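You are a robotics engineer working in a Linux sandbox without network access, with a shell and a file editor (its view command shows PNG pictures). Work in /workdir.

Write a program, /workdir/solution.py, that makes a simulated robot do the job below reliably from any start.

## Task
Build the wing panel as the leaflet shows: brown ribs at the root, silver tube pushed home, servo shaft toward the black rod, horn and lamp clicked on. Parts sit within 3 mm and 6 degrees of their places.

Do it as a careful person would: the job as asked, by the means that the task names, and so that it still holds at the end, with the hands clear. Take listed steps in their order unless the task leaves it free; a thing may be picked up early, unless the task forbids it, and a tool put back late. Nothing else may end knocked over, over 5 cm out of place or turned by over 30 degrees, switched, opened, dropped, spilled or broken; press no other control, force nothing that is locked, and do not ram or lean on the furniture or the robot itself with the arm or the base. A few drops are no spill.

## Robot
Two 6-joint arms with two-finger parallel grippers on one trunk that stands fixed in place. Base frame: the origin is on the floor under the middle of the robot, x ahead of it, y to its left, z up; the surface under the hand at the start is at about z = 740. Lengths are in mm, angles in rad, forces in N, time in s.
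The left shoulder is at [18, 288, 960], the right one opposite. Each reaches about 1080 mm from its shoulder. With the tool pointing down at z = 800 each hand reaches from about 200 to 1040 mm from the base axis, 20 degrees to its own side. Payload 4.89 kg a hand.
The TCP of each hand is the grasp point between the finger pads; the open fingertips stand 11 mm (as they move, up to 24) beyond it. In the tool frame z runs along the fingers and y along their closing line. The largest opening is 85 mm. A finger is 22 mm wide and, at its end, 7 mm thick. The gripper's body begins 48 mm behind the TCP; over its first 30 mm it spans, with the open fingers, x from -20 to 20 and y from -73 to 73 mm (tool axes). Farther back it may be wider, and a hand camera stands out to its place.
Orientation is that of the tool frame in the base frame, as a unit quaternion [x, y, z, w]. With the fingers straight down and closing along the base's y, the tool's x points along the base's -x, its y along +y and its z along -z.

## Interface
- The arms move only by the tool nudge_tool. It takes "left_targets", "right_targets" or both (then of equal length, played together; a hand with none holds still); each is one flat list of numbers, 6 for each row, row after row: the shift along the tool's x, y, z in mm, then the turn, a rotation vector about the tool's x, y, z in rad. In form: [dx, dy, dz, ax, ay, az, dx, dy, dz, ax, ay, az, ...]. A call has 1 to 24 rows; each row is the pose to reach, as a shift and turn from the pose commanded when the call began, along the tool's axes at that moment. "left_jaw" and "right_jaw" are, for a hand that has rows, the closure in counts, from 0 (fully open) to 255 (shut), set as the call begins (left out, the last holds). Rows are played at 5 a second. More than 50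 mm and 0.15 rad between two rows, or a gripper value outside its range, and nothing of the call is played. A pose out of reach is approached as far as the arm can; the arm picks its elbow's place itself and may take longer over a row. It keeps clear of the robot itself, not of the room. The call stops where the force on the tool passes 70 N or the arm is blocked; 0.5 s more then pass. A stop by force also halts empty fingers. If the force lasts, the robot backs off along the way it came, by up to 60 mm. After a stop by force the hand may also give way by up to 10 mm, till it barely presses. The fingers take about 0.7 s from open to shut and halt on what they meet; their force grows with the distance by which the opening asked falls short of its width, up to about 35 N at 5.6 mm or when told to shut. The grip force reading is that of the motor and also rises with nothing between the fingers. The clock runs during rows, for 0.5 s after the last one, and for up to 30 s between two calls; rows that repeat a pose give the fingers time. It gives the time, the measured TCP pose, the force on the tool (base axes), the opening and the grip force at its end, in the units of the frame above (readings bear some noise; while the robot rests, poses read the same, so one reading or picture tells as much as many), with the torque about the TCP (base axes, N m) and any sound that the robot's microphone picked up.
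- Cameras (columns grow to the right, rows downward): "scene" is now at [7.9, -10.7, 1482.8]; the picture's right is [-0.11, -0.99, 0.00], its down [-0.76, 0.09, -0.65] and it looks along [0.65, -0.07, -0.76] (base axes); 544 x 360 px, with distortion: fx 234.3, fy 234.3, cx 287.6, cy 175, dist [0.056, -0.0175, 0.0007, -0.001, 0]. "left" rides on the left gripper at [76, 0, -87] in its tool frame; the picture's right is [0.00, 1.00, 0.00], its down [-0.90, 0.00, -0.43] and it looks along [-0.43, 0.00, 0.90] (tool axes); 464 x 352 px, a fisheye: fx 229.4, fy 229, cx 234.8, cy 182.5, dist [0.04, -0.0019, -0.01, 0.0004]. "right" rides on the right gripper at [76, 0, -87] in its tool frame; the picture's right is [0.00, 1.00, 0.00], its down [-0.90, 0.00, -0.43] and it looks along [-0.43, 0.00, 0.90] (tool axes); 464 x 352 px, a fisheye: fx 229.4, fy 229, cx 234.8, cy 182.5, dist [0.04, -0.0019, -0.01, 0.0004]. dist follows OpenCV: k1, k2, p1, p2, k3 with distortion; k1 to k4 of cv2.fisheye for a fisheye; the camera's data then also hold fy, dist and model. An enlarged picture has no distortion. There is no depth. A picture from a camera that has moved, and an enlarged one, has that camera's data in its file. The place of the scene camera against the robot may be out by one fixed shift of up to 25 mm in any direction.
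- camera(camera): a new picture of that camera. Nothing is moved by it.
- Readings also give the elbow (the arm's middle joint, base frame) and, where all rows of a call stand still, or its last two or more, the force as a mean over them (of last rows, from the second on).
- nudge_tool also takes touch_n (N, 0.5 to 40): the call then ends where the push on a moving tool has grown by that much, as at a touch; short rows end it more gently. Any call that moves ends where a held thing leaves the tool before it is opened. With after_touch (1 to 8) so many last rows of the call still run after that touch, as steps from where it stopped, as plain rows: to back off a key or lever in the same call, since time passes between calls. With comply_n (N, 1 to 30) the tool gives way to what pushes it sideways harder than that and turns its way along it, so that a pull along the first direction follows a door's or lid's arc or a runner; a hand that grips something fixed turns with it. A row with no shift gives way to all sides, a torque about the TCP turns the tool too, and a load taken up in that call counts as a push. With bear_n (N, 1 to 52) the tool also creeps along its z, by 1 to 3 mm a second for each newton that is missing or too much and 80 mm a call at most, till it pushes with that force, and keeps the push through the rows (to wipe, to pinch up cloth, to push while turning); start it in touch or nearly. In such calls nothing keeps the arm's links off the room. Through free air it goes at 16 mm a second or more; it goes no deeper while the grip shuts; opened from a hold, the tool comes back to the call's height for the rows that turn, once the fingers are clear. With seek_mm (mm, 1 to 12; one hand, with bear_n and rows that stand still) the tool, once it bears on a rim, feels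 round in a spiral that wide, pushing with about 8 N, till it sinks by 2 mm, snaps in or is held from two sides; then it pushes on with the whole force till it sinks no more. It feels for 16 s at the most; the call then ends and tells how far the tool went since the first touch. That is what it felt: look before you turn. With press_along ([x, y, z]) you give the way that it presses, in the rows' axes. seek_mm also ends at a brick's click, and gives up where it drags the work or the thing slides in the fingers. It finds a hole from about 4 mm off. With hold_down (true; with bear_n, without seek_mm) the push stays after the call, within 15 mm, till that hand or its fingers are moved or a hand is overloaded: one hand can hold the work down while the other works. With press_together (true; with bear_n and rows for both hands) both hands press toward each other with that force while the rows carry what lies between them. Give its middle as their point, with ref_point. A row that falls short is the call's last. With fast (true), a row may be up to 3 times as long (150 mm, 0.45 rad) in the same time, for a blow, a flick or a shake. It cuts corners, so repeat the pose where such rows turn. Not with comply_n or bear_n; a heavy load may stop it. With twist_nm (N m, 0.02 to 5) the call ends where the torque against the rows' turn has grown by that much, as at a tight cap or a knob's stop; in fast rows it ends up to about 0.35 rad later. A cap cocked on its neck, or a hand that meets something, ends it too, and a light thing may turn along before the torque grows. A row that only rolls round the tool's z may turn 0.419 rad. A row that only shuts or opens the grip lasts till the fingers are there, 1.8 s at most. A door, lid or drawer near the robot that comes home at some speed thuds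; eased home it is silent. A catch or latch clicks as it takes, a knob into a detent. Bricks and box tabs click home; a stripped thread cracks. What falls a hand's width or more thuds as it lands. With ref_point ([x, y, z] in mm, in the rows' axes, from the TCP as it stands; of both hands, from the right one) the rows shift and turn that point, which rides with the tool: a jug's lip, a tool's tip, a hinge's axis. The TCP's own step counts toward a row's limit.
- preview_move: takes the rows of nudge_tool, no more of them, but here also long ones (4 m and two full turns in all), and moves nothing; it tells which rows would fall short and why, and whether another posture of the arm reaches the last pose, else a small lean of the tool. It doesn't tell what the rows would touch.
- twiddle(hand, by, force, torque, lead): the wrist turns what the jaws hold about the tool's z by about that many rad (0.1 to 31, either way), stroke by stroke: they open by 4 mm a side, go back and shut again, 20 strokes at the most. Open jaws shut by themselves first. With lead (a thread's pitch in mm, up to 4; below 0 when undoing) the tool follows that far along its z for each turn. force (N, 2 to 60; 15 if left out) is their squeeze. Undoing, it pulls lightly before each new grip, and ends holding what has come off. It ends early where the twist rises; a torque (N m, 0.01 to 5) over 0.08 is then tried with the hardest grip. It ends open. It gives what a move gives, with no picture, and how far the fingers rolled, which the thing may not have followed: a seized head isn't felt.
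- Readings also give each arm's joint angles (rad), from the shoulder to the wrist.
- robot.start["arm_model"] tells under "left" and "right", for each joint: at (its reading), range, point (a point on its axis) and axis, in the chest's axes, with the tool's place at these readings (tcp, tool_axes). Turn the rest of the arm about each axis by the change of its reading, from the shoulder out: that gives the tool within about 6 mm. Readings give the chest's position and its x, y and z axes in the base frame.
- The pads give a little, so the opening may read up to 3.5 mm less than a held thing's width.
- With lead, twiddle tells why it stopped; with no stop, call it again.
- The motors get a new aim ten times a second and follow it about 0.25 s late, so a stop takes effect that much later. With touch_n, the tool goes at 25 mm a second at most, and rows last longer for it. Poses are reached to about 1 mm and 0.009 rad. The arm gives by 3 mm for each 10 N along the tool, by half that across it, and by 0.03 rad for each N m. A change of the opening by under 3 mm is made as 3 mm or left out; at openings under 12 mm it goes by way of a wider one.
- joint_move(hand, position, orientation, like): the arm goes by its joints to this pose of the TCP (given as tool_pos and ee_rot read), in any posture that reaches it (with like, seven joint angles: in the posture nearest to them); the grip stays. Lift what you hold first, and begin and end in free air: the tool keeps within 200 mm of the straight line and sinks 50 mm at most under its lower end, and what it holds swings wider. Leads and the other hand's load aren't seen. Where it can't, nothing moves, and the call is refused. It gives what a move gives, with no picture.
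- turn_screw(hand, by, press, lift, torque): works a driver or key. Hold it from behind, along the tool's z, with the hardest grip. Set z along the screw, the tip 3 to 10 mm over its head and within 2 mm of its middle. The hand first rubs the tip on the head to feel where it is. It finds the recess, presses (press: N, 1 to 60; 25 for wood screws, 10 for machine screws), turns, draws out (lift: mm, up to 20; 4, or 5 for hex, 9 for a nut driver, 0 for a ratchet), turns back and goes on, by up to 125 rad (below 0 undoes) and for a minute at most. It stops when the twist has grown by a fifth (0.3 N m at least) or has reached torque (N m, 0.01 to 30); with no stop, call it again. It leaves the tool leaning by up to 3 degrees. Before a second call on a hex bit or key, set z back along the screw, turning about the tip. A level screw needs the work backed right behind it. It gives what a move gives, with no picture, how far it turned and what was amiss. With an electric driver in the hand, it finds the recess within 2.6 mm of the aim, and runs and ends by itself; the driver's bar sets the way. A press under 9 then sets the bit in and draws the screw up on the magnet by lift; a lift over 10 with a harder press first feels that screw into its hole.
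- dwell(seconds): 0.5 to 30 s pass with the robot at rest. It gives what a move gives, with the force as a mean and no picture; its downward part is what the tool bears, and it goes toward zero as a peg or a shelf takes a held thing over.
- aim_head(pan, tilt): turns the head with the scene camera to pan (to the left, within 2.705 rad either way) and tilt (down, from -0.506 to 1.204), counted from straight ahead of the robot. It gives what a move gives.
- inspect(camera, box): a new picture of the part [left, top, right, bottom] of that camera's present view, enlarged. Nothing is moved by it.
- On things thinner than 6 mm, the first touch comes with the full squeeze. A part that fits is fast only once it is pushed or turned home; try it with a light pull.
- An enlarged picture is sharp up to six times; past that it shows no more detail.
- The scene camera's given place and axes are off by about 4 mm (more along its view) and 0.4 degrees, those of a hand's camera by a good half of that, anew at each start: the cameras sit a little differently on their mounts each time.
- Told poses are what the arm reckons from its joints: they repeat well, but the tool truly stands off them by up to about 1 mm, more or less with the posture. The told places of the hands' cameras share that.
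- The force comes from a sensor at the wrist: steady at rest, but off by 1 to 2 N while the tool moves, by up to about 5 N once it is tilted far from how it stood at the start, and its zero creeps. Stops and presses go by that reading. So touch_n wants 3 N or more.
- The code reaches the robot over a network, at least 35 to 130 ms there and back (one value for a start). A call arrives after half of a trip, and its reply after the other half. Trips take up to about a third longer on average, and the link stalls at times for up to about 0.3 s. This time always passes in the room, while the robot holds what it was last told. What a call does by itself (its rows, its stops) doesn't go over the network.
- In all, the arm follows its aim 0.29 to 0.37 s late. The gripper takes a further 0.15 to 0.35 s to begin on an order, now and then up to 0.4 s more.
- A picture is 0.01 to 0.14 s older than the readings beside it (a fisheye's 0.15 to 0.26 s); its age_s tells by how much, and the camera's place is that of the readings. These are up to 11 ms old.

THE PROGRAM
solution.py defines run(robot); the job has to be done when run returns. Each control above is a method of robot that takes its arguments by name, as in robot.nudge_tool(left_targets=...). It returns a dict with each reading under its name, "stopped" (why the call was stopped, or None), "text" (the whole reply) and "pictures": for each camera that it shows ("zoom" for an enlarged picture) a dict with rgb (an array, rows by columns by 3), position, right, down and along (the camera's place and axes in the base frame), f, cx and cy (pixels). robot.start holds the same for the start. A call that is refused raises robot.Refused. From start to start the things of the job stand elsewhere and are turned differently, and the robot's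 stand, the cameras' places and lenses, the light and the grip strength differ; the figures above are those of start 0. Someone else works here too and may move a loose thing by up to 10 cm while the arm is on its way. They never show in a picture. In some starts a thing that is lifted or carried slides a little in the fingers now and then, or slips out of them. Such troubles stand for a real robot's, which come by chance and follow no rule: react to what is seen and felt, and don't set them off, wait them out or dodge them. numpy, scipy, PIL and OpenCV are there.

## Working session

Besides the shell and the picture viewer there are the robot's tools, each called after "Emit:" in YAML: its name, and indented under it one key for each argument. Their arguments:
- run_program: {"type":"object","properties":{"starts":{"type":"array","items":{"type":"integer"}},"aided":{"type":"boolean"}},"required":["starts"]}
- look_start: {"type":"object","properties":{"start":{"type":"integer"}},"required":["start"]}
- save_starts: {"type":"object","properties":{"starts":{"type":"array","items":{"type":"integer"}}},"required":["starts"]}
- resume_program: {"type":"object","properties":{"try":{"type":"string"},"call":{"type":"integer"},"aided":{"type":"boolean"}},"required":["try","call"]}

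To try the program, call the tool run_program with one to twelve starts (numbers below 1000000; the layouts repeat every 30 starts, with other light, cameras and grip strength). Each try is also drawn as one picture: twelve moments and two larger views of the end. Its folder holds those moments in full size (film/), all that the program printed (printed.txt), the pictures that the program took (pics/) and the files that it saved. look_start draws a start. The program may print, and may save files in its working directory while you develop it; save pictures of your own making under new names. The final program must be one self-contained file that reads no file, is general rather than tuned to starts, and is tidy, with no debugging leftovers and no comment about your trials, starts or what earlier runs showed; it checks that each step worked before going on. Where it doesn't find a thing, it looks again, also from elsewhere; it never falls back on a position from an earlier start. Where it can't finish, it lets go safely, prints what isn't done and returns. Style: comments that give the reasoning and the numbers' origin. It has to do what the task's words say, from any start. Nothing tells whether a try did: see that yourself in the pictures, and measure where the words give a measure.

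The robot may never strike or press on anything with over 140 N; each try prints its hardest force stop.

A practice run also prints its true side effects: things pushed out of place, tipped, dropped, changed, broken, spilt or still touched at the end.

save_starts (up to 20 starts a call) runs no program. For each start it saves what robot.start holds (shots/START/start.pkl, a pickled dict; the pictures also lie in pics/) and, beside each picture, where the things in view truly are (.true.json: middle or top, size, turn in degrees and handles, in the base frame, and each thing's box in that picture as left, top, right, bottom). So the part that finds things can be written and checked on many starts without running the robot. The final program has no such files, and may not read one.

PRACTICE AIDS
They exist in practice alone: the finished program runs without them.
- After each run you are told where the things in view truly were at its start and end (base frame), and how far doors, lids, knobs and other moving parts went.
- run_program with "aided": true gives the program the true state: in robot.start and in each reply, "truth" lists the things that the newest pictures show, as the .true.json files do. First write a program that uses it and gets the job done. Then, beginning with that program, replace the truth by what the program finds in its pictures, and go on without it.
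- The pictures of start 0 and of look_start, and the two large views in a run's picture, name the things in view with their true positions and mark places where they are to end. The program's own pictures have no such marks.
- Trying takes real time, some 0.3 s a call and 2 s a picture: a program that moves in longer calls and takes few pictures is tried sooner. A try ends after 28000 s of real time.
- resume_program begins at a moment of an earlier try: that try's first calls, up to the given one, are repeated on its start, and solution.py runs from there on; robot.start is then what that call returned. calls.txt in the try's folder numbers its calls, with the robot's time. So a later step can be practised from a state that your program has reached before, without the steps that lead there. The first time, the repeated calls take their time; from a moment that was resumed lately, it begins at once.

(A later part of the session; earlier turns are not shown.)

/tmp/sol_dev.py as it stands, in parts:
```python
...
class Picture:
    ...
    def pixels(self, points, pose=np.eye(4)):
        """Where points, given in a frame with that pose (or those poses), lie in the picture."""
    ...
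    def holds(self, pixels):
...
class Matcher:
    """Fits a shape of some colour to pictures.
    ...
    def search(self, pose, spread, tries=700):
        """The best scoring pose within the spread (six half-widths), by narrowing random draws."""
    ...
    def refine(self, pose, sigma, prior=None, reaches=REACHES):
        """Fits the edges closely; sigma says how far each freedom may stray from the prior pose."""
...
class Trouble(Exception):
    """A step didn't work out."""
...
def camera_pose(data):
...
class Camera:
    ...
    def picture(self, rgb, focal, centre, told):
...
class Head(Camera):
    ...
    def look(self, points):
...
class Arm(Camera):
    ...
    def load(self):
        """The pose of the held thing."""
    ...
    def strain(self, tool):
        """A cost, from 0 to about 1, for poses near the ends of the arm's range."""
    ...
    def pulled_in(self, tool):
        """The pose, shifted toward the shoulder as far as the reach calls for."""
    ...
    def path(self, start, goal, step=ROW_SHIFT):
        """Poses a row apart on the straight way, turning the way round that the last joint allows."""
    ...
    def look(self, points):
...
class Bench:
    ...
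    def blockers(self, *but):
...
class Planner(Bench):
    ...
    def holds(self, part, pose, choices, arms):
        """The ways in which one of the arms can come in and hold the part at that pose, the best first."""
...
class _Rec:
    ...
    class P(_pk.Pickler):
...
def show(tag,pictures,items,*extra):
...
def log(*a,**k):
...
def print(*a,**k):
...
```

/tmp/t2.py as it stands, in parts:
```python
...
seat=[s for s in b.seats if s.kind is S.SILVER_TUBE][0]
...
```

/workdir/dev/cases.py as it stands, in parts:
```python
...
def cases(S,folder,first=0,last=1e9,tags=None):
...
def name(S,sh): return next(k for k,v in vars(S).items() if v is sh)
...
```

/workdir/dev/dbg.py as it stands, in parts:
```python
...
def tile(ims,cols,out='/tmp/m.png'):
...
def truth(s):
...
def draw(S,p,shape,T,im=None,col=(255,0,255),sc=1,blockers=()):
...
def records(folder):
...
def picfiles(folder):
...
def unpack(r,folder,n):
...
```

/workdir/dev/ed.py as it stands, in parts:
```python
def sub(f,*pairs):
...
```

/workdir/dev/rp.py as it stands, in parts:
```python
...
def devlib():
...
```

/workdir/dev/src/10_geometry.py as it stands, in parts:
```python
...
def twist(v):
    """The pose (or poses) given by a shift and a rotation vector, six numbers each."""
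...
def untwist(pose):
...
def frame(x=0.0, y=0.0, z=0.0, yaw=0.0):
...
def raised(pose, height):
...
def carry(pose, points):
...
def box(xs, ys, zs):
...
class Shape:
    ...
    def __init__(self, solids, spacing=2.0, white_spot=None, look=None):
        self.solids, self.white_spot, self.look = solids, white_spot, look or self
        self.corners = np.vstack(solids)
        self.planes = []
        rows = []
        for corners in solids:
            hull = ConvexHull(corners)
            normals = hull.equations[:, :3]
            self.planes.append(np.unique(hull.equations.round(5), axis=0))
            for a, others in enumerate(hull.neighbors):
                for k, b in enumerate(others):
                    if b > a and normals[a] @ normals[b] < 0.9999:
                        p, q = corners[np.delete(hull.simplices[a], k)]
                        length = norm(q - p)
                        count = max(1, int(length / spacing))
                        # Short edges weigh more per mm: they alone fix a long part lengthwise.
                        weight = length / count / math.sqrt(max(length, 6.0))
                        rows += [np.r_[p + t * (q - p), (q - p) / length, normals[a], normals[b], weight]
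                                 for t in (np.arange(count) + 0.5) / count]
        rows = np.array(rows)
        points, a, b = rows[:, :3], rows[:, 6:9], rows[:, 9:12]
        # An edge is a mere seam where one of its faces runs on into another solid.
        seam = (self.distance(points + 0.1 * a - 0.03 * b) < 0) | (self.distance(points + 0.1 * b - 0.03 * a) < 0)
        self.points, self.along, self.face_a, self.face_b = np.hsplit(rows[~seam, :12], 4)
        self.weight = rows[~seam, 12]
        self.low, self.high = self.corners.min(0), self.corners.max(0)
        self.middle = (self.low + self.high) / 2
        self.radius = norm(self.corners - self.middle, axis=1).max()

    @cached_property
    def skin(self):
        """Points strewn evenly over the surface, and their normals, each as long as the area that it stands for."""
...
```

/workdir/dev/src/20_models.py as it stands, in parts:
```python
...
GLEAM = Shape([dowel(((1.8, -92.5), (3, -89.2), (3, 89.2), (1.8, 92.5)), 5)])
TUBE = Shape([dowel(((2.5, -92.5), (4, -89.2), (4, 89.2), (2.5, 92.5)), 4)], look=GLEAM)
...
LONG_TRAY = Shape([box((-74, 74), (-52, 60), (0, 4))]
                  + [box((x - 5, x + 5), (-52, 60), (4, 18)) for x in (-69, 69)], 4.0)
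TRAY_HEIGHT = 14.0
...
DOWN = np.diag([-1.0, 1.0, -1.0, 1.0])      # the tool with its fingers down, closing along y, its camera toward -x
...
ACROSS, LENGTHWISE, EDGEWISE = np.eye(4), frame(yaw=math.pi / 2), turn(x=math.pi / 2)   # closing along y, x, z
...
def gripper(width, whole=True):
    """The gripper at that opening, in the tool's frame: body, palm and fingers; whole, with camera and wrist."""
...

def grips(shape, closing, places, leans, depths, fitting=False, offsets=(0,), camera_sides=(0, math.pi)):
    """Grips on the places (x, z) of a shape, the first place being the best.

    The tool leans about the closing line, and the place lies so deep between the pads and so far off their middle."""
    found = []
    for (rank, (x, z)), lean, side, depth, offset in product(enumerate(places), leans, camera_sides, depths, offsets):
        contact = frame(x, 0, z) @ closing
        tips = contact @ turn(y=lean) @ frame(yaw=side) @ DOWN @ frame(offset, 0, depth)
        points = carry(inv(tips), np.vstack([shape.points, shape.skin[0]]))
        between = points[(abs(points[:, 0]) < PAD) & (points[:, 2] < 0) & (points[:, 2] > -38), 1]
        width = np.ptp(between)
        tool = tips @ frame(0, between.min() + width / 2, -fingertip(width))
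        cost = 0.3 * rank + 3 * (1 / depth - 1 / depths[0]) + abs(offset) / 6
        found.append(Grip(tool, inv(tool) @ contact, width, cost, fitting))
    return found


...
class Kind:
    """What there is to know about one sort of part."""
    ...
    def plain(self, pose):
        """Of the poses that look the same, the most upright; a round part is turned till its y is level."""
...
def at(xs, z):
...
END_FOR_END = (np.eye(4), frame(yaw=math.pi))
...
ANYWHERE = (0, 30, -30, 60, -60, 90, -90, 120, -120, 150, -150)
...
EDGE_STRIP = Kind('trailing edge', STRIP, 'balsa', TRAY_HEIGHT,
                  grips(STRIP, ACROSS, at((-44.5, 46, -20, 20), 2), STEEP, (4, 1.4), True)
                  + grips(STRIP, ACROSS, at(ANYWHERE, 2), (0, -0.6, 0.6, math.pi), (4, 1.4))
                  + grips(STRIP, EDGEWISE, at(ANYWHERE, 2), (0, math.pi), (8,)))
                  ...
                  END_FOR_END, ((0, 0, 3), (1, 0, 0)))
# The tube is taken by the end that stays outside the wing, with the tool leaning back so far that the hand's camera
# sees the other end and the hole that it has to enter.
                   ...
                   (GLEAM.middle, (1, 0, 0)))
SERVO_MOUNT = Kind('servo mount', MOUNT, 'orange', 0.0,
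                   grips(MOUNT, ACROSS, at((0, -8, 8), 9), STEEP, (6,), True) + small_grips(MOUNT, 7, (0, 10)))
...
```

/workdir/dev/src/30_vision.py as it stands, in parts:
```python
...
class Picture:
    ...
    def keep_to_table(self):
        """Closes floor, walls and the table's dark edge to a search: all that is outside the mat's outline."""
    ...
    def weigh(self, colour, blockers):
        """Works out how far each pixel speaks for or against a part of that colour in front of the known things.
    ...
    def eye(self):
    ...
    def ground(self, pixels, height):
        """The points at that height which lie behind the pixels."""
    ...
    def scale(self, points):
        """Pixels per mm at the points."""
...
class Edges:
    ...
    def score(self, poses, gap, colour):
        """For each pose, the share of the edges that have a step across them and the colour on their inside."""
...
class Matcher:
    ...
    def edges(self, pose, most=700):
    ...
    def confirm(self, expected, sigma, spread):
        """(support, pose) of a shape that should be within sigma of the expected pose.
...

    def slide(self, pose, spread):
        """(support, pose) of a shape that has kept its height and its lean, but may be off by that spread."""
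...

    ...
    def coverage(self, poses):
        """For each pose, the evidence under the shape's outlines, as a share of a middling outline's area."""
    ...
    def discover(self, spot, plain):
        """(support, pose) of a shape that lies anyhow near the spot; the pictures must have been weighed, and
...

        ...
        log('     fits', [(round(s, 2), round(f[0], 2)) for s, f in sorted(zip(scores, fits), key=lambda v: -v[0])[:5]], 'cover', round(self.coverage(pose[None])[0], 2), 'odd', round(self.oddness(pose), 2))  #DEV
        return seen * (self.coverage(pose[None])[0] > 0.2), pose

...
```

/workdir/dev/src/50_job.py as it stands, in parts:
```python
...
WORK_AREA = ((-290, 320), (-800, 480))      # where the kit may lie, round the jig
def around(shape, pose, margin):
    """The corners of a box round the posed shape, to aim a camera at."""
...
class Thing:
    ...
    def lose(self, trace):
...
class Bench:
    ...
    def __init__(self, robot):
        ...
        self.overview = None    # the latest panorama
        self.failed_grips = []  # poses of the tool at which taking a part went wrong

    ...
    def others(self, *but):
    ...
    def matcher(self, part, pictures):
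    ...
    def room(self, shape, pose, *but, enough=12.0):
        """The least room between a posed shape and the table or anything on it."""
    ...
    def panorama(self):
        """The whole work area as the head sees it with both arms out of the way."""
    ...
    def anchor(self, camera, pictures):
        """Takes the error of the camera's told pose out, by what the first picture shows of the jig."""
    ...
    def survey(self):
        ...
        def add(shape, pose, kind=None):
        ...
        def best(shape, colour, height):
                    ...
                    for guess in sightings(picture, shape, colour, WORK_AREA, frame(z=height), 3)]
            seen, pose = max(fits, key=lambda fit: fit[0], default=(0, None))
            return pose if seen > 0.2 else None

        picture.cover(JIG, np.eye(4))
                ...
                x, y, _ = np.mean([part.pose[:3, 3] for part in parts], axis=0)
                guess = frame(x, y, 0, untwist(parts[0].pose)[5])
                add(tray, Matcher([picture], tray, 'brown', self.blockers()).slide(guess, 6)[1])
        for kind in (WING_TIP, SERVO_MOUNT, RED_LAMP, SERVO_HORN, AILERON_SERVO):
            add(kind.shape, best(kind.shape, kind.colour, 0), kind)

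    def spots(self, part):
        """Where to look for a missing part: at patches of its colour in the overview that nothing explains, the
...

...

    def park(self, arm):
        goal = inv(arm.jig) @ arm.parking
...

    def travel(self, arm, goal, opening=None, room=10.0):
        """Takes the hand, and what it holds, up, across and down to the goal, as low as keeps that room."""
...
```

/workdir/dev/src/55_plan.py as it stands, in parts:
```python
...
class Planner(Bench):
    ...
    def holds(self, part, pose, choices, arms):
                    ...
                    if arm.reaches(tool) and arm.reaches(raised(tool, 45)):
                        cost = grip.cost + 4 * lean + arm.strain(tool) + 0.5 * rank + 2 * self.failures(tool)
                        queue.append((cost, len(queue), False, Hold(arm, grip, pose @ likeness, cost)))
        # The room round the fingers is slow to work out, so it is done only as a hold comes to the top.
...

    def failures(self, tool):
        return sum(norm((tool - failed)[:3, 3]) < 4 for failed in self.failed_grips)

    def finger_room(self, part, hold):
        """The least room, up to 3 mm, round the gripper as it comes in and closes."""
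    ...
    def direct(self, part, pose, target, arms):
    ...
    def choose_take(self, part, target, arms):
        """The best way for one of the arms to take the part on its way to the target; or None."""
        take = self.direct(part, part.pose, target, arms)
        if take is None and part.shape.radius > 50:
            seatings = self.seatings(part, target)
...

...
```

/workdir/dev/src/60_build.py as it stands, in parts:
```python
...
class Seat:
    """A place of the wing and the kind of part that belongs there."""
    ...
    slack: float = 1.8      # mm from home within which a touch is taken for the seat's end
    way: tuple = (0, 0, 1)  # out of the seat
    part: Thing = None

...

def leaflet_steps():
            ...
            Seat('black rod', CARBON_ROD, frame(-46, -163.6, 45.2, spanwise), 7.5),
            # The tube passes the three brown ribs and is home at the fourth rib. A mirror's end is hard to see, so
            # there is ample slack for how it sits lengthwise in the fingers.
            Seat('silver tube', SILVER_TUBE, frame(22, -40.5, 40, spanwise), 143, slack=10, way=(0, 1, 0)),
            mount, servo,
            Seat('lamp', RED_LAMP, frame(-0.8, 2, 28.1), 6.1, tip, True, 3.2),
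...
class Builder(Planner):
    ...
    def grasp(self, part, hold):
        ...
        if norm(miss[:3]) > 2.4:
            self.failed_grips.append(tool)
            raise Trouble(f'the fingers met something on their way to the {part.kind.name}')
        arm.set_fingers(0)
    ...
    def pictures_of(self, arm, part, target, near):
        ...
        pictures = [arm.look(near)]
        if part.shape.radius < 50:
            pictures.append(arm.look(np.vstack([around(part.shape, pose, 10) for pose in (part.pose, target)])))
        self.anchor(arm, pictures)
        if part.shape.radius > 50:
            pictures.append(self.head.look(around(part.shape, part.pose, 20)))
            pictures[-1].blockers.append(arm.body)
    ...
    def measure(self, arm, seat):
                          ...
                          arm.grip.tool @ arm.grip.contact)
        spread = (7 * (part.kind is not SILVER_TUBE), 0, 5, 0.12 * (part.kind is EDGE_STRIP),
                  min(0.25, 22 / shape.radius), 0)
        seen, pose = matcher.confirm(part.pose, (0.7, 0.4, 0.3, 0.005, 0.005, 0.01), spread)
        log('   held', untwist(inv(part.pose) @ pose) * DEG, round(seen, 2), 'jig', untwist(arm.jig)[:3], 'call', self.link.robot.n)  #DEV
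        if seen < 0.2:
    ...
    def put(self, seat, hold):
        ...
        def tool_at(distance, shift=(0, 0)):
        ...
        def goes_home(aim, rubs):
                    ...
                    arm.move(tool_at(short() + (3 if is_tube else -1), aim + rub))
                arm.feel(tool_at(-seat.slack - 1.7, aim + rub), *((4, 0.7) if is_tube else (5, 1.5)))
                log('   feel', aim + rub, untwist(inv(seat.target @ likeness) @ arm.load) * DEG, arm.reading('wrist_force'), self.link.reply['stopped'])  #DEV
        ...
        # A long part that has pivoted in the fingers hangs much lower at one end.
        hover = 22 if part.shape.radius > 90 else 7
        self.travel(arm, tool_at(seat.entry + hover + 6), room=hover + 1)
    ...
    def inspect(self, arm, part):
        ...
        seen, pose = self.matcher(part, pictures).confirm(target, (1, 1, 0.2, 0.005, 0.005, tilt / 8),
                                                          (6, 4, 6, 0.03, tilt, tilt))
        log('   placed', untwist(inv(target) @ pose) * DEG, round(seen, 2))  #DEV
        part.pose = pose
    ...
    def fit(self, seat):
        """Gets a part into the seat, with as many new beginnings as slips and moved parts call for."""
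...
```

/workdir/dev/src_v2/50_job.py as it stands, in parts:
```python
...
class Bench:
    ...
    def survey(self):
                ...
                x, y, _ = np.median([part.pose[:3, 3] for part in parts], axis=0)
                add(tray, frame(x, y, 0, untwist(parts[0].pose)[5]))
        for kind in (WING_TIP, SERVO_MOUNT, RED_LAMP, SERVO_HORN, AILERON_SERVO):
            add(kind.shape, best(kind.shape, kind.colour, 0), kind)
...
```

View /tmp/m.png

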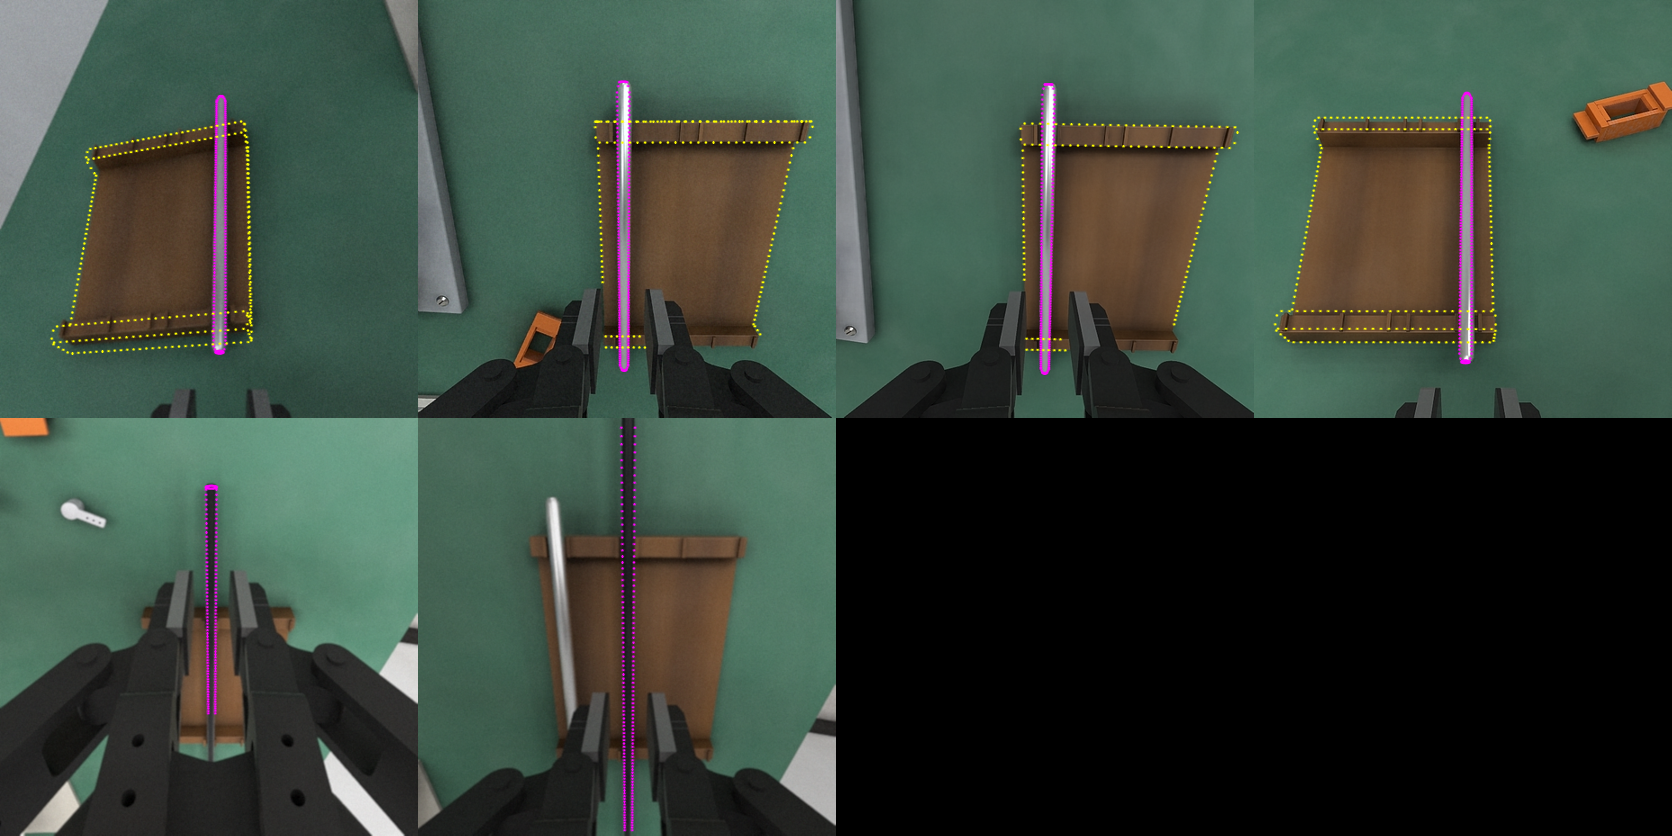

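```bash
cd /workdir; python - <<'E'
import sys; sys.path.insert(0,'dev')
from dbg import *
for s in (8,17,0): print({t['name']:t['size'] for t in truth(s)})
E
cat > /tmp/t8.py <<'E'
import sys,time; sys.path.insert(0,'/workdir/dev')
from cases import *
S=devlib(); ims=[]; S.log=lambda *a,**k:None
def crop(p,sh,T,pt,bl,k=5,h=30):
    im=draw(S,p,sh,T,None,(255,0,255),k,bl); u,v=(p.pixels([pt],T)[0]*k).astype(int); im=cv2.copyMakeBorder(im,300,300,300,300,0); return im[v+300-h*k:v+300+h*k,u+300-h*k:u+300+h*k]
for tag,pictures,items,extra in cases(S,'runs/022_start8',365,399,['sight','confirm']):
    p=pictures[0 if tag=='sight' else -1]
    for x in (-175,175):
        if p.holds(p.pixels([(x,0,3)],items[0][1]))[0] and p.call!=392: ims.append(crop(p,S.ROD,items[0][1],(x,0,3),[]))
for tag,pictures,items,extra in cases(S,'runs/022_start17',344,380,['confirm']):
    p=pictures[-1]
    if p.call in (348,380):
      for x in (-175,175): ims.append(crop(p,S.SPAR,items[0][1],(x,0,3),[]))
tile(ims,5)
E
python /tmp/t8.py
```

```text
{'spruce spar': [350.0, 10.0, 6.0], 'plywood rib': [4.0, 170.0, 28.0], 'balsa rib': [4.0, 170.0, 28.0], 'white wing tip': [22.0, 170.0, 34.0], 'carbon rod': [350.0, 6.0, 6.0], 'aluminium joiner tube': [185.0, 8.0, 8.0], 'trailing edge strip': [336.0, 25.0, 6.0], 'servo mount': [23.0, 66.0, 15.0], 'aileron servo': [39.0, 13.0, 34.0]}
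{'spruce spar': [350.0, 10.0, 6.0], 'plywood rib': [4.0, 170.0, 28.0], 'balsa rib': [4.0, 170.0, 28.0], 'white wing tip': [22.0, 170.0, 34.0], 'carbon rod': [350.0, 6.0, 6.0], 'aluminium joiner tube': [185.0, 8.0, 8.0], 'trailing edge strip': [336.0, 25.0, 6.0], 'servo mount': [23.0, 66.0, 15.0], 'aileron servo': [39.0, 13.0, 34.0]}
{'spruce spar': [350.0, 10.0, 6.0], 'plywood rib': [4.0, 170.0, 28.0], 'balsa rib': [4.0, 170.0, 28.0], 'white wing tip': [22.0, 170.0, 34.0], 'carbon rod': [350.0, 6.0, 6.0], 'aluminium joiner tube': [185.0, 8.0, 8.0], 'trailing edge strip': [336.0, 25.0, 6.0], 'servo mount': [23.0, 66.0, 15.0], 'aileron servo': [39.0, 13.0, 34.0]}
```

View /tmp/m.png

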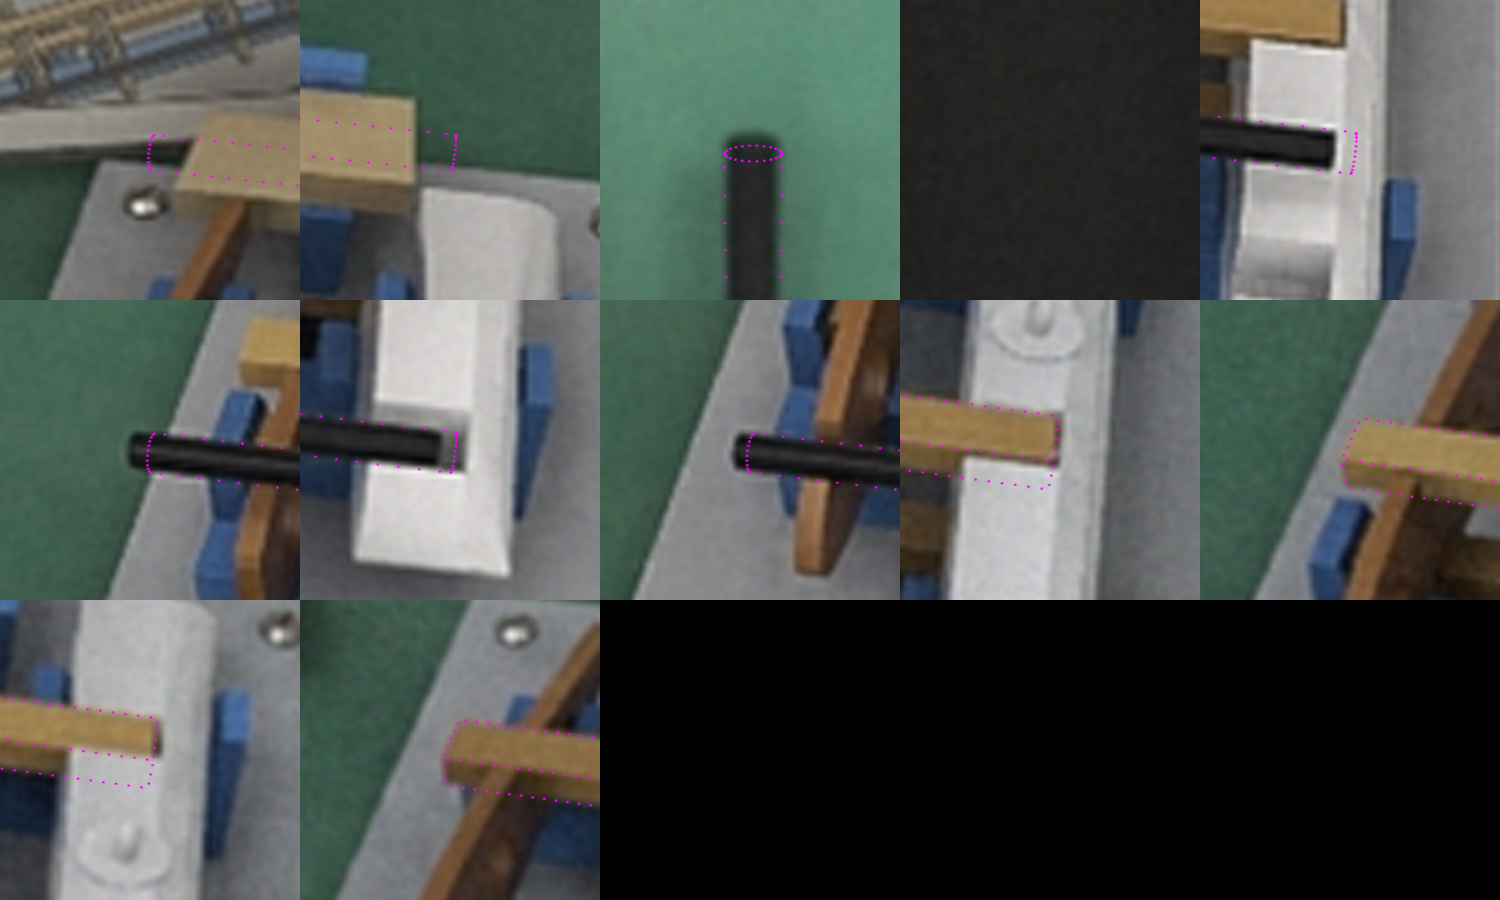

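```bash
cd /workdir; cat > /tmp/t9.py <<'E'
import sys; sys.path.insert(0,'/workdir/dev')
from cases import *
S=devlib(); S.log=lambda *a,**k:None; S.SHOW[0]=lambda *a:None
F='runs/022_start17'; R=records(F); files=picfiles(F); b=load(S,F,557)
spars=[t for t in b.things if t.kind is S.SPRUCE_SPAR and t.pose[2,3]>40]
for n,(nm,k,r) in enumerate(R):
    if nm=='inspect' and k['camera']=='scene' and n>340:
        z=unpack(r,F,n)['pictures']['zoom']; p=b.head.picture(z['rgb'],z['f'],(z['cx'],z['cy']),S.camera_pose(z))
        out=[]
        for t in spars:
            if p.holds(p.pixels([(175,0,3),(-175,0,3)],t.pose)).any():
                m=S.Matcher([p],S.SPAR,'spruce',b.blockers(t)); P=m.refine(m.search(t.pose,(5,0,0,0,0,0)),(1,1,.1,.001,.001,.01)); out.append(round(P[1,3],1))
        if out: print(n,out,end='; ')
E
python /tmp/t9.py; grep -n "grasp\|closed" runs/022_start17/log.txt | tail -18 | cut -c1-150 | head -6
```

```text
341 [-164.4, -167.6]; 348 [-164.2, -167.3]; 370 [-164.2, -172.0]; 373 [-164.4, -167.5]; 380 [-164.2, -164.0]; 402 [-164.1, -164.0]; 405 [-164.4, -163.9]; 412 [-163.4, -163.2]; 434 [-163.2, -163.4]; 437 [-163.2, -163.4]; 444 [-163.4, -163.4]; 464 [-163.0, -163.3]; 467 [-163.1, -163.4]; 483 [-161.0, -162.3]; 566 [-161.1, -162.2]; 800 [-161.1, -162.1]; 356:   grasp right [0.  0.  4.5] dir [ 0.39  0.   -0.92] w 11.0 lean 0.13 roll -0.18 cost 3.7 call 818
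357:   closed 0.0 miss [-0.1  -0.11 -1.53  0.07 -0.16 -0.07] force [0.3, -0.1, 0.4]
361:   grasp right [0.  0.  4.5] dir [ 0.39  0.   -0.92] w 11.0 lean 0.13 roll -0.21 cost 5.7 call 832
362:   closed 0.0 miss [-0.03  0.36 -1.58  0.15 -0.12 -0.16] force [0.4, -0.2, 0.4]
366:   grasp right [0.  0.  4.5] dir [ 0.39  0.   -0.92] w 11.0 lean 0.13 roll -0.18 cost 6.6 call 846
367:   closed 0.0 miss [ 0.38  0.13 -1.35  0.07 -0.14  0.21] force [0.1, 0.2, 0.4]
```

```bash
cd /workdir; cat > /tmp/e2.py <<'E'
import sys; sys.path.insert(0,'/workdir/dev')
from ed import sub
sub('20_models.py',
'''def grips(shape, closing, places, leans, depths, fitting=False, offsets=(0,), camera_sides=(0, math.pi)):''',
'''def grips(shape, closing, places, leans, depths, fitting=False, offsets=(0,), camera_sides=(0, math.pi), doubt=0.0):''',
"cost = 0.3 * rank +","cost = doubt + 0.3 * rank +",
('# The tube is taken by the end','SERVO_MOUNT = '),
'''# The tube is taken by the end that stays outside the wing: best with the tool leaning back so far that the hand's
# camera sees the other end and the hole that it has to enter, else upright.
SILVER_TUBE = Kind('silver tube', TUBE, 'silver', TRAY_HEIGHT,
                   grips(TUBE, ACROSS, at((82, 85), 4), (0.8,), (5,), True, camera_sides=(0,))
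                   + grips(TUBE, ACROSS, at((85, 88), 4), (0, 0.2), (5, 3), True, camera_sides=(0,), doubt=5)
                   + grips(TUBE, ACROSS, at(ANYWHERE[:5], 4), (0, -0.6, 0.6), (5, 3)),
                   END_FOR_END, (GLEAM.middle, (1, 0, 0)))
''')
sub('30_vision.py',
'''    def slide(self, pose, spread):''','''    def lengthwise(self, pose):
        """The pose of a long shape, shifted to where its ends show; in other fits they count for too little."""
        shifts = np.arange(-20, 20, 0.25)
        poses = pose @ twist(np.outer(shifts, (1, 0, 0, 0, 0, 0)))
        scores = sum(edges.score(poses, 0.5, self.colour) for edges in self.edges(pose))
        log('     lengthwise', shifts[np.argmax(scores - 0.02 * abs(shifts))])  #DEV
        return poses[np.argmax(scores - 0.02 * abs(shifts))]

    def slide(self, pose, spread):''')
sub('50_job.py',
'''                guess = frame(x, y, 0, untwist(parts[0].pose)[5])
                add(tray, Matcher([picture], tray, 'brown', self.blockers()).slide(guess, 6)[1])
''','''                add(tray, frame(x, y, 0, untwist(parts[0].pose)[5]))
''',
'''            seen, pose = max(fits, key=lambda fit: fit[0], default=(0, None))
            return pose if seen > 0.2 else None
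''','''            fits = [(seen, pose) for seen, pose in fits if seen > 0.2 and self.room(shape, raised(pose, 1)) > -1]
            return max(fits, key=lambda fit: fit[0], default=(0, None))[1]
''',
('''    def spots(self, part):''','''    def park(self, arm):'''),
'''    def centre_tray(self, part):
        """A part lies midway on its tray, so it tells where the tray's bars are, better than the survey did."""
        for tray in self.others():
            x, y, z = (inv(tray.pose) @ part.pose)[:3, 3]
            if tray.shape is LONG_TRAY and abs(x) < 15 and abs(y) < 50 and abs(z - TRAY_HEIGHT) < 2:
                tray.pose = tray.pose @ frame(x)

    def spots(self, part):
        """Where to look for a missing part, in two rounds. First come the patches of its colour in the overview that
        nothing explains, the nearer to its trace and to its size the sooner, and the trace; then the whole table."""
        trace = np.zeros(3) if part.trace is None else carry(part.trace, part.shape.middle) * (1, 1, 0)
        patches = cv2.morphologyEx((self.overview.evidence > 0.4).astype(np.uint8), cv2.MORPH_OPEN, np.ones((3, 3)))
        count, groups = cv2.connectedComponents(cv2.dilate(patches, np.ones((15, 15))))
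        outline = norm(part.shape.skin[1], axis=1).sum() / 4
        found = []
        for group in range(1, count):
            pixels = np.argwhere((groups == group) & (patches > 0))[:, ::-1]
            spot = self.overview.ground(pixels.mean(0), 15)[0]
            share = len(pixels) / self.overview.scale(spot) ** 2 / outline
            if share > 0.08:
                found.append((abs(math.log(share)) + norm(spot - trace) / 150, spot))
        log('   spots', [(round(c, 1), s[:2].round()) for c, s in sorted(found, key=lambda patch: patch[0])[:6]])  #DEV
        sweep = product(*(np.linspace(low + 90, high - 90, round((high - low) / 200)) for low, high in WORK_AREA), (0,))
        return ([*(spot for _, spot in sorted(found, key=lambda patch: patch[0])[:3]), trace],
                sorted(map(np.array, sweep), key=lambda spot: norm(spot - trace)))

    def examine(self, part, spot):
        """(support, pose) of a missing part near the spot, from the head's overview and two views of a hand."""
        colour, size = part.kind.colour, min(part.shape.radius, 110)
        arm = self.left if spot[1] > -300 else self.right
        pictures = [self.overview]
        for y in (-65, 65):
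            # From here the spot lies midway between the fingers and the edge of the picture.
            tool = arm.pulled_in(frame(spot[0] + 35, spot[1] + y, 95 + 0.8 * size) @ DOWN)
            while self.room(gripper(85), tool, part) < 12:
                tool = arm.pulled_in(raised(tool, 15))
            self.travel(arm, tool, 85)
            pictures.append(arm.look(spot * (1, 1, 0) + box(*[(-size - 45, size + 45)] * 2, (0, 40))))
            if y < 0:
                self.anchor(arm, pictures[-1:])
            pictures[-1].keep_to_table()
            pictures[-1].weigh(colour, self.blockers(part))
        seen, pose = self.matcher(part, pictures).discover(spot, part.kind.plain)
        log('   discover', spot.round(), round(seen, 2), None if pose is None else (carry(pose, part.shape.middle), pose[:3, 0], pose[:3, 2]), 'call', self.link.robot.n)  #DEV
        show('discover', pictures, [(part.shape, np.eye(4) if pose is None else pose, self.blockers(part))], colour, spot, self.left.jig)  #DEV
        return seen, pose

    def guesses(self, part):
        """Poses at which a missing part may be: a clear one at once, doubtful ones at the end of each round.

        Where the fingers have failed before, it may have been something else that was seen."""
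        self.panorama().weigh(part.kind.colour, self.blockers(part))
        for spots in self.spots(part):
            doubtful = []
            for spot in spots:
                seen, pose = self.examine(part, spot)
                seen -= seen and 0.07 * self.failures(carry(pose, part.shape.middle), 25)
                if seen > 0.45:
                    yield pose
                elif seen > 0.25:
                    doubtful.append((seen, pose))
            yield from (pose for _, pose in sorted(doubtful, key=lambda fit: -fit[0]))

    def failures(self, point, radius):
        return sum(norm(point - failed) < radius for failed in self.failed_grips)

''',
"# poses of the tool at which taking a part went wrong","# places of the TCP at which taking a part went wrong")
sub('30_vision.py',
'''        return seen * (self.coverage(pose[None])[0] > 0.2), pose''','''        return seen * (self.coverage(pose[None])[0] > 0.2), plain(pose)''')
sub('55_plan.py',
'''    def failures(self, tool):
        return sum(norm((tool - failed)[:3, 3]) < 4 for failed in self.failed_grips)

''','',
'''                        cost = grip.cost + 4 * lean + arm.strain(tool) + 0.5 * rank + 2 * self.failures(tool)
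''','''                        cost = grip.cost + 4 * lean + arm.strain(tool) + 0.5 * rank + 2 * self.failures(tool[:3, 3], 4)
''',
'''        take = self.direct(part, part.pose, target, arms)
        if take is None and''','''        self.centre_tray(part)
        take = self.direct(part, part.pose, target, arms)
        if take is None and''')
sub('60_build.py',
'''            self.failed_grips.append(tool)
            raise Trouble(f'the fingers met''','''            self.failed_grips.append(tool[:3, 3])
            raise Trouble(f'the fingers met''',
'''            self.failed_grips.append(tool)
            raise Trouble(f'the fingers did not''','''            self.failed_grips.append(tool[:3, 3])
            part.lose(part.pose)
            raise Trouble(f'the fingers did not''',
('''            # The tube passes the three brown''','''            mount, servo,'''),
'''            # The tube passes the three brown ribs and ends at the fourth rib. It is aimed half a mm short of that,
            # since a push would tilt the rib and work the top spars along.
            Seat('silver tube', SILVER_TUBE, frame(22, -40, 40, spanwise), 137, way=(0, 1, 0), slack=5, beyond=0),
''',
'''    way: tuple = (0, 0, 1)  # out of the seat
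''','''    beyond: float = 3.5     # mm past home that the hand aims at, to be sure of that touch
    way: tuple = (0, 0, 1)  # out of the seat
''',
"tool_at(-seat.slack - 1.7, aim + rub)","tool_at(-seat.beyond, aim + rub)",
'''        if part.shape.radius < 50:
            pictures.append(arm.look(np.vstack([around(part.shape, pose, 10) for pose in (part.pose, target)])))
''','''        if part.shape.radius < 50:
            pictures.append(arm.look(np.vstack([around(part.shape, pose, 10) for pose in (part.pose, target)])))
        elif part.kind is SILVER_TUBE:
            pictures.append(arm.look(around(TUBE, part.pose, 5)))
''',
'''        spread = (7 * (part.kind is not SILVER_TUBE), 0, 5, 0.12 * (part.kind is EDGE_STRIP),
                  min(0.25, 22 / shape.radius), 0)
        seen, pose = matcher.confirm(part.pose, (0.7, 0.4, 0.3, 0.005, 0.005, 0.01), spread)
''','''        spread = (7 * (not shape.slender), 0, 5, 0.12 * (part.kind is EDGE_STRIP), min(0.25, 22 / shape.radius), 0)
        seen, pose = matcher.confirm(part.pose, (0.7, 0.4, 0.3, 0.005, 0.005, 0.01), spread)
        if shape.slender:
            pose = self.matcher(part, pictures[-1:]).lengthwise(pose)
''',
'''                                                          (6, 4, 6, 0.03, tilt, tilt))
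''','''                                                          (6 * (not part.shape.slender), 4, 6, 0.03, tilt, tilt))
        if part.shape.slender:
            pose = self.matcher(part, pictures[-1:]).lengthwise(pose)
''',
"hover = 22 if part.shape.radius > 90 else 7","hover = 22 if part.shape.slender else 7")
sub('10_geometry.py',
'''        self.radius = norm(self.corners - self.middle, axis=1).max()
''','''        self.radius = norm(self.corners - self.middle, axis=1).max()
        self.slender = self.high[0] - self.low[0] > 10 * (self.high - self.low)[1:].max()
''')
E
python /tmp/e2.py; dev/build.sh; cat > /tmp/t10.py <<'E'
import sys,time; sys.path.insert(0,'/workdir/dev')
from cases import *
S=devlib(); S.SHOW[0]=lambda *a:None; S.log=lambda *a,**k:None
print([k for k,v in vars(S).items() if isinstance(v,S.Shape) and v.slender])
for folder in ('runs/021_start1','runs/021_start8','runs/022_start8','runs/022_start5','runs/022_start12','runs/022_start17'):
    print(folder[-11:],end=' ')
    for tag,pictures,items,extra in cases(S,folder,0,1000,['confirm']):
        sh,near,bl=items[0]
        if sh.slender and pictures[-1].rgb.shape[1]>500:
            colour,exp,sigma,spread,axes=extra
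            s,pose=S.Matcher(pictures,sh,colour,bl,axes).confirm(exp,sigma,(0,*spread[1:]))
            P=S.Matcher(pictures[-1:],sh,colour,bl).lengthwise(pose)
            print(f'{name(S,sh)[:3]}{pictures[-1].call}:{(S.inv(exp)@P)[0,3]:.1f}',end=' ')
    print()
E
python /tmp/t10.py; python /tmp/t2.py
```

```text
['SPAR', 'STRIP', 'ROD', 'GLEAM', 'TUBE']
/021_start1 SPA62:0.0 SPA65:0.0 SPA72:0.2 SPA288:1.5 SPA291:-0.2 SPA298:-0.9 SPA320:1.1 SPA323:0.5 SPA330:-0.5 STR352:-0.8 STR355:0.1 STR362:0.4 ROD384:1.2 ROD387:0.3 ROD394:-0.4 TUB416:0.8 TUB420:2.1 TUB434:-0.4 
/021_start8 SPA60:-0.1 SPA63:0.2 SPA70:0.2 SPA289:2.0 SPA292:0.2 SPA299:-0.7 SPA321:0.4 SPA324:-0.2 SPA331:-0.4 STR355:-1.4 STR358:-0.3 STR365:0.3 ROD447:-14.2 ROD450:-16.9 ROD456:-13.8 ROD459:-16.1 ROD462:-12.1 ROD480:-14.0 ROD483:-12.1 ROD545:-0.5 ROD548:0.5 ROD555:-0.2 TUB654:-4.8 TUB658:-1.2 TUB662:-3.5 TUB666:-12.0 TUB680:11.8 
/022_start8 SPA60:-0.2 SPA63:-0.0 SPA70:0.2 SPA289:1.6 SPA292:0.7 SPA299:-0.6 SPA321:0.3 SPA324:0.0 SPA331:-0.2 STR355:-0.3 STR358:-0.1 STR365:0.1 ROD389:3.1 ROD392:1.8 ROD399:1.8 
/022_start5 SPA101:1.2 SPA104:0.2 SPA111:-0.0 SPA332:2.0 SPA335:-0.0 SPA342:-0.3 SPA364:0.5 SPA367:-0.1 SPA374:-0.6 STR396:0.4 STR399:0.1 STR406:0.3 ROD428:-0.6 ROD431:-0.1 ROD438:-0.5 
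022_start12 SPA95:1.8 SPA98:0.4 SPA104:-0.3 SPA107:0.4 SPA118:-0.2 SPA368:0.2 SPA371:-0.3 SPA377:0.2 SPA380:0.1 SPA387:-0.1 SPA409:1.8 SPA412:0.6 SPA418:0.1 SPA421:0.5 SPA432:-8.9 STR454:-1.2 STR457:-0.6 STR460:0.2 STR466:0.3 STR469:-0.3 STR482:0.4 ROD504:3.5 ROD507:-0.1 ROD513:0.1 ROD516:0.1 ROD523:-0.9 
022_start17 SPA101:-1.7 SPA104:0.3 SPA111:0.1 SPA338:0.7 SPA341:0.5 SPA348:-0.6 SPA370:0.1 SPA373:0.5 SPA380:-0.6 STR402:-0.5 STR405:0.0 STR412:0.3 ROD434:1.1 ROD437:0.3 ROD444:-1.6 TUB464:0.8 TUB467:3.3 TUB483:-0.0 
540 330 F 3.7 F 3.7 F 3.7 F 3.7 F 3.7 F 3.7 F 3.7 F 3.7 F 3.7 F 3.7 F 3.7 F 3.7 F 3.7
660 330 F 3.8 N 3.9 N 3.9 N 4.0 F 4.1 F 4.1 F 4.1 F 4.0 F 3.9 F 3.7 F 3.7 F 3.7 F 3.7
700 330 N 3.9 N 3.9 N 3.9 N 4.1 N 4.6 F 5.3 F 5.3 F 5.3 F 5.3 F 5.3 N 4.6 N 4.2 N 3.9
760 330 N 3.9 N 3.9 N 3.9 N 4.3 N 4.7 F 5.3 F 5.3 F 5.3 F 5.3 F 5.3 N 4.6 N 4.2 N 3.9
840 330 N 3.9 N 3.9 N 4.0 N 4.4 N 4.8 F 5.3 F 5.3 F 5.3 F 5.3 F 5.3 N 4.7 N 4.3 N 3.9
540 440 F 3.7 F 3.7 F 3.7 F 3.7 F 3.7 F 3.7 F 3.7 F 3.7 F 3.7 F 3.7 F 3.7 F 3.7 F 3.7
660 440 F 3.7 F 3.7 F 3.7 F 3.7 F 3.8 F 3.9 F 3.9 F 3.9 F 3.9 F 3.8 F 3.7 F 3.7 F 3.7
700 440 N 3.9 N 3.9 N 3.9 N 3.9 N 3.9 N 3.9 N 4.4 N 4.8 F 5.3 F 5.3 F 5.3 F 5.3 N 4.8
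760 440 N 3.9 N 3.9 N 3.9 N 3.9 N 3.9 N 4.2 N 4.6 F 5.3 F 5.3 F 5.3 F 5.3 F 5.3 N 4.8
840 440 N 3.9 N 3.9 N 3.9 N 3.9 N 4.0 N 4.4 N 4.8 F 5.3 F 5.3 F 5.3 F 5.3 F 5.3 N 4.7
540 540 F 3.7 F 3.7 F 3.7 F 3.7 F 3.7 F 3.7 F 3.7 F 3.7 F 3.7 F 3.7 F 3.7 F 3.7 F 3.7
660 540 F 3.7 F 3.7 F 3.7 F 3.7 F 3.9 N 3.9 N 3.9 N 3.9 N 4.0 F 4.3 F 4.3 F 4.2 F 4.1
700 540 N 3.9 N 3.9 N 3.9 N 3.9 N 3.9 N 3.9 N 3.9 N 3.9 N 4.3 N 4.8 F 5.3 F 5.3 F 5.3
760 540 N 3.9 N 3.9 N 3.9 N 3.9 N 3.9 N 3.9 N 3.9 N 4.2 N 4.6 F 5.3 F 5.3 F 5.3 F 5.3
840 540 N 3.9 N 3.9 N 3.9 N 3.9 N 3.9 N 3.9 N 4.1 N 4.5 N 4.9 F 5.3 F 5.3 F 5.3 F 5.3
('left', 7.409075655505896, True, array([ 0.  ,  0.  , 21.15])) 0.020375728607177734
```

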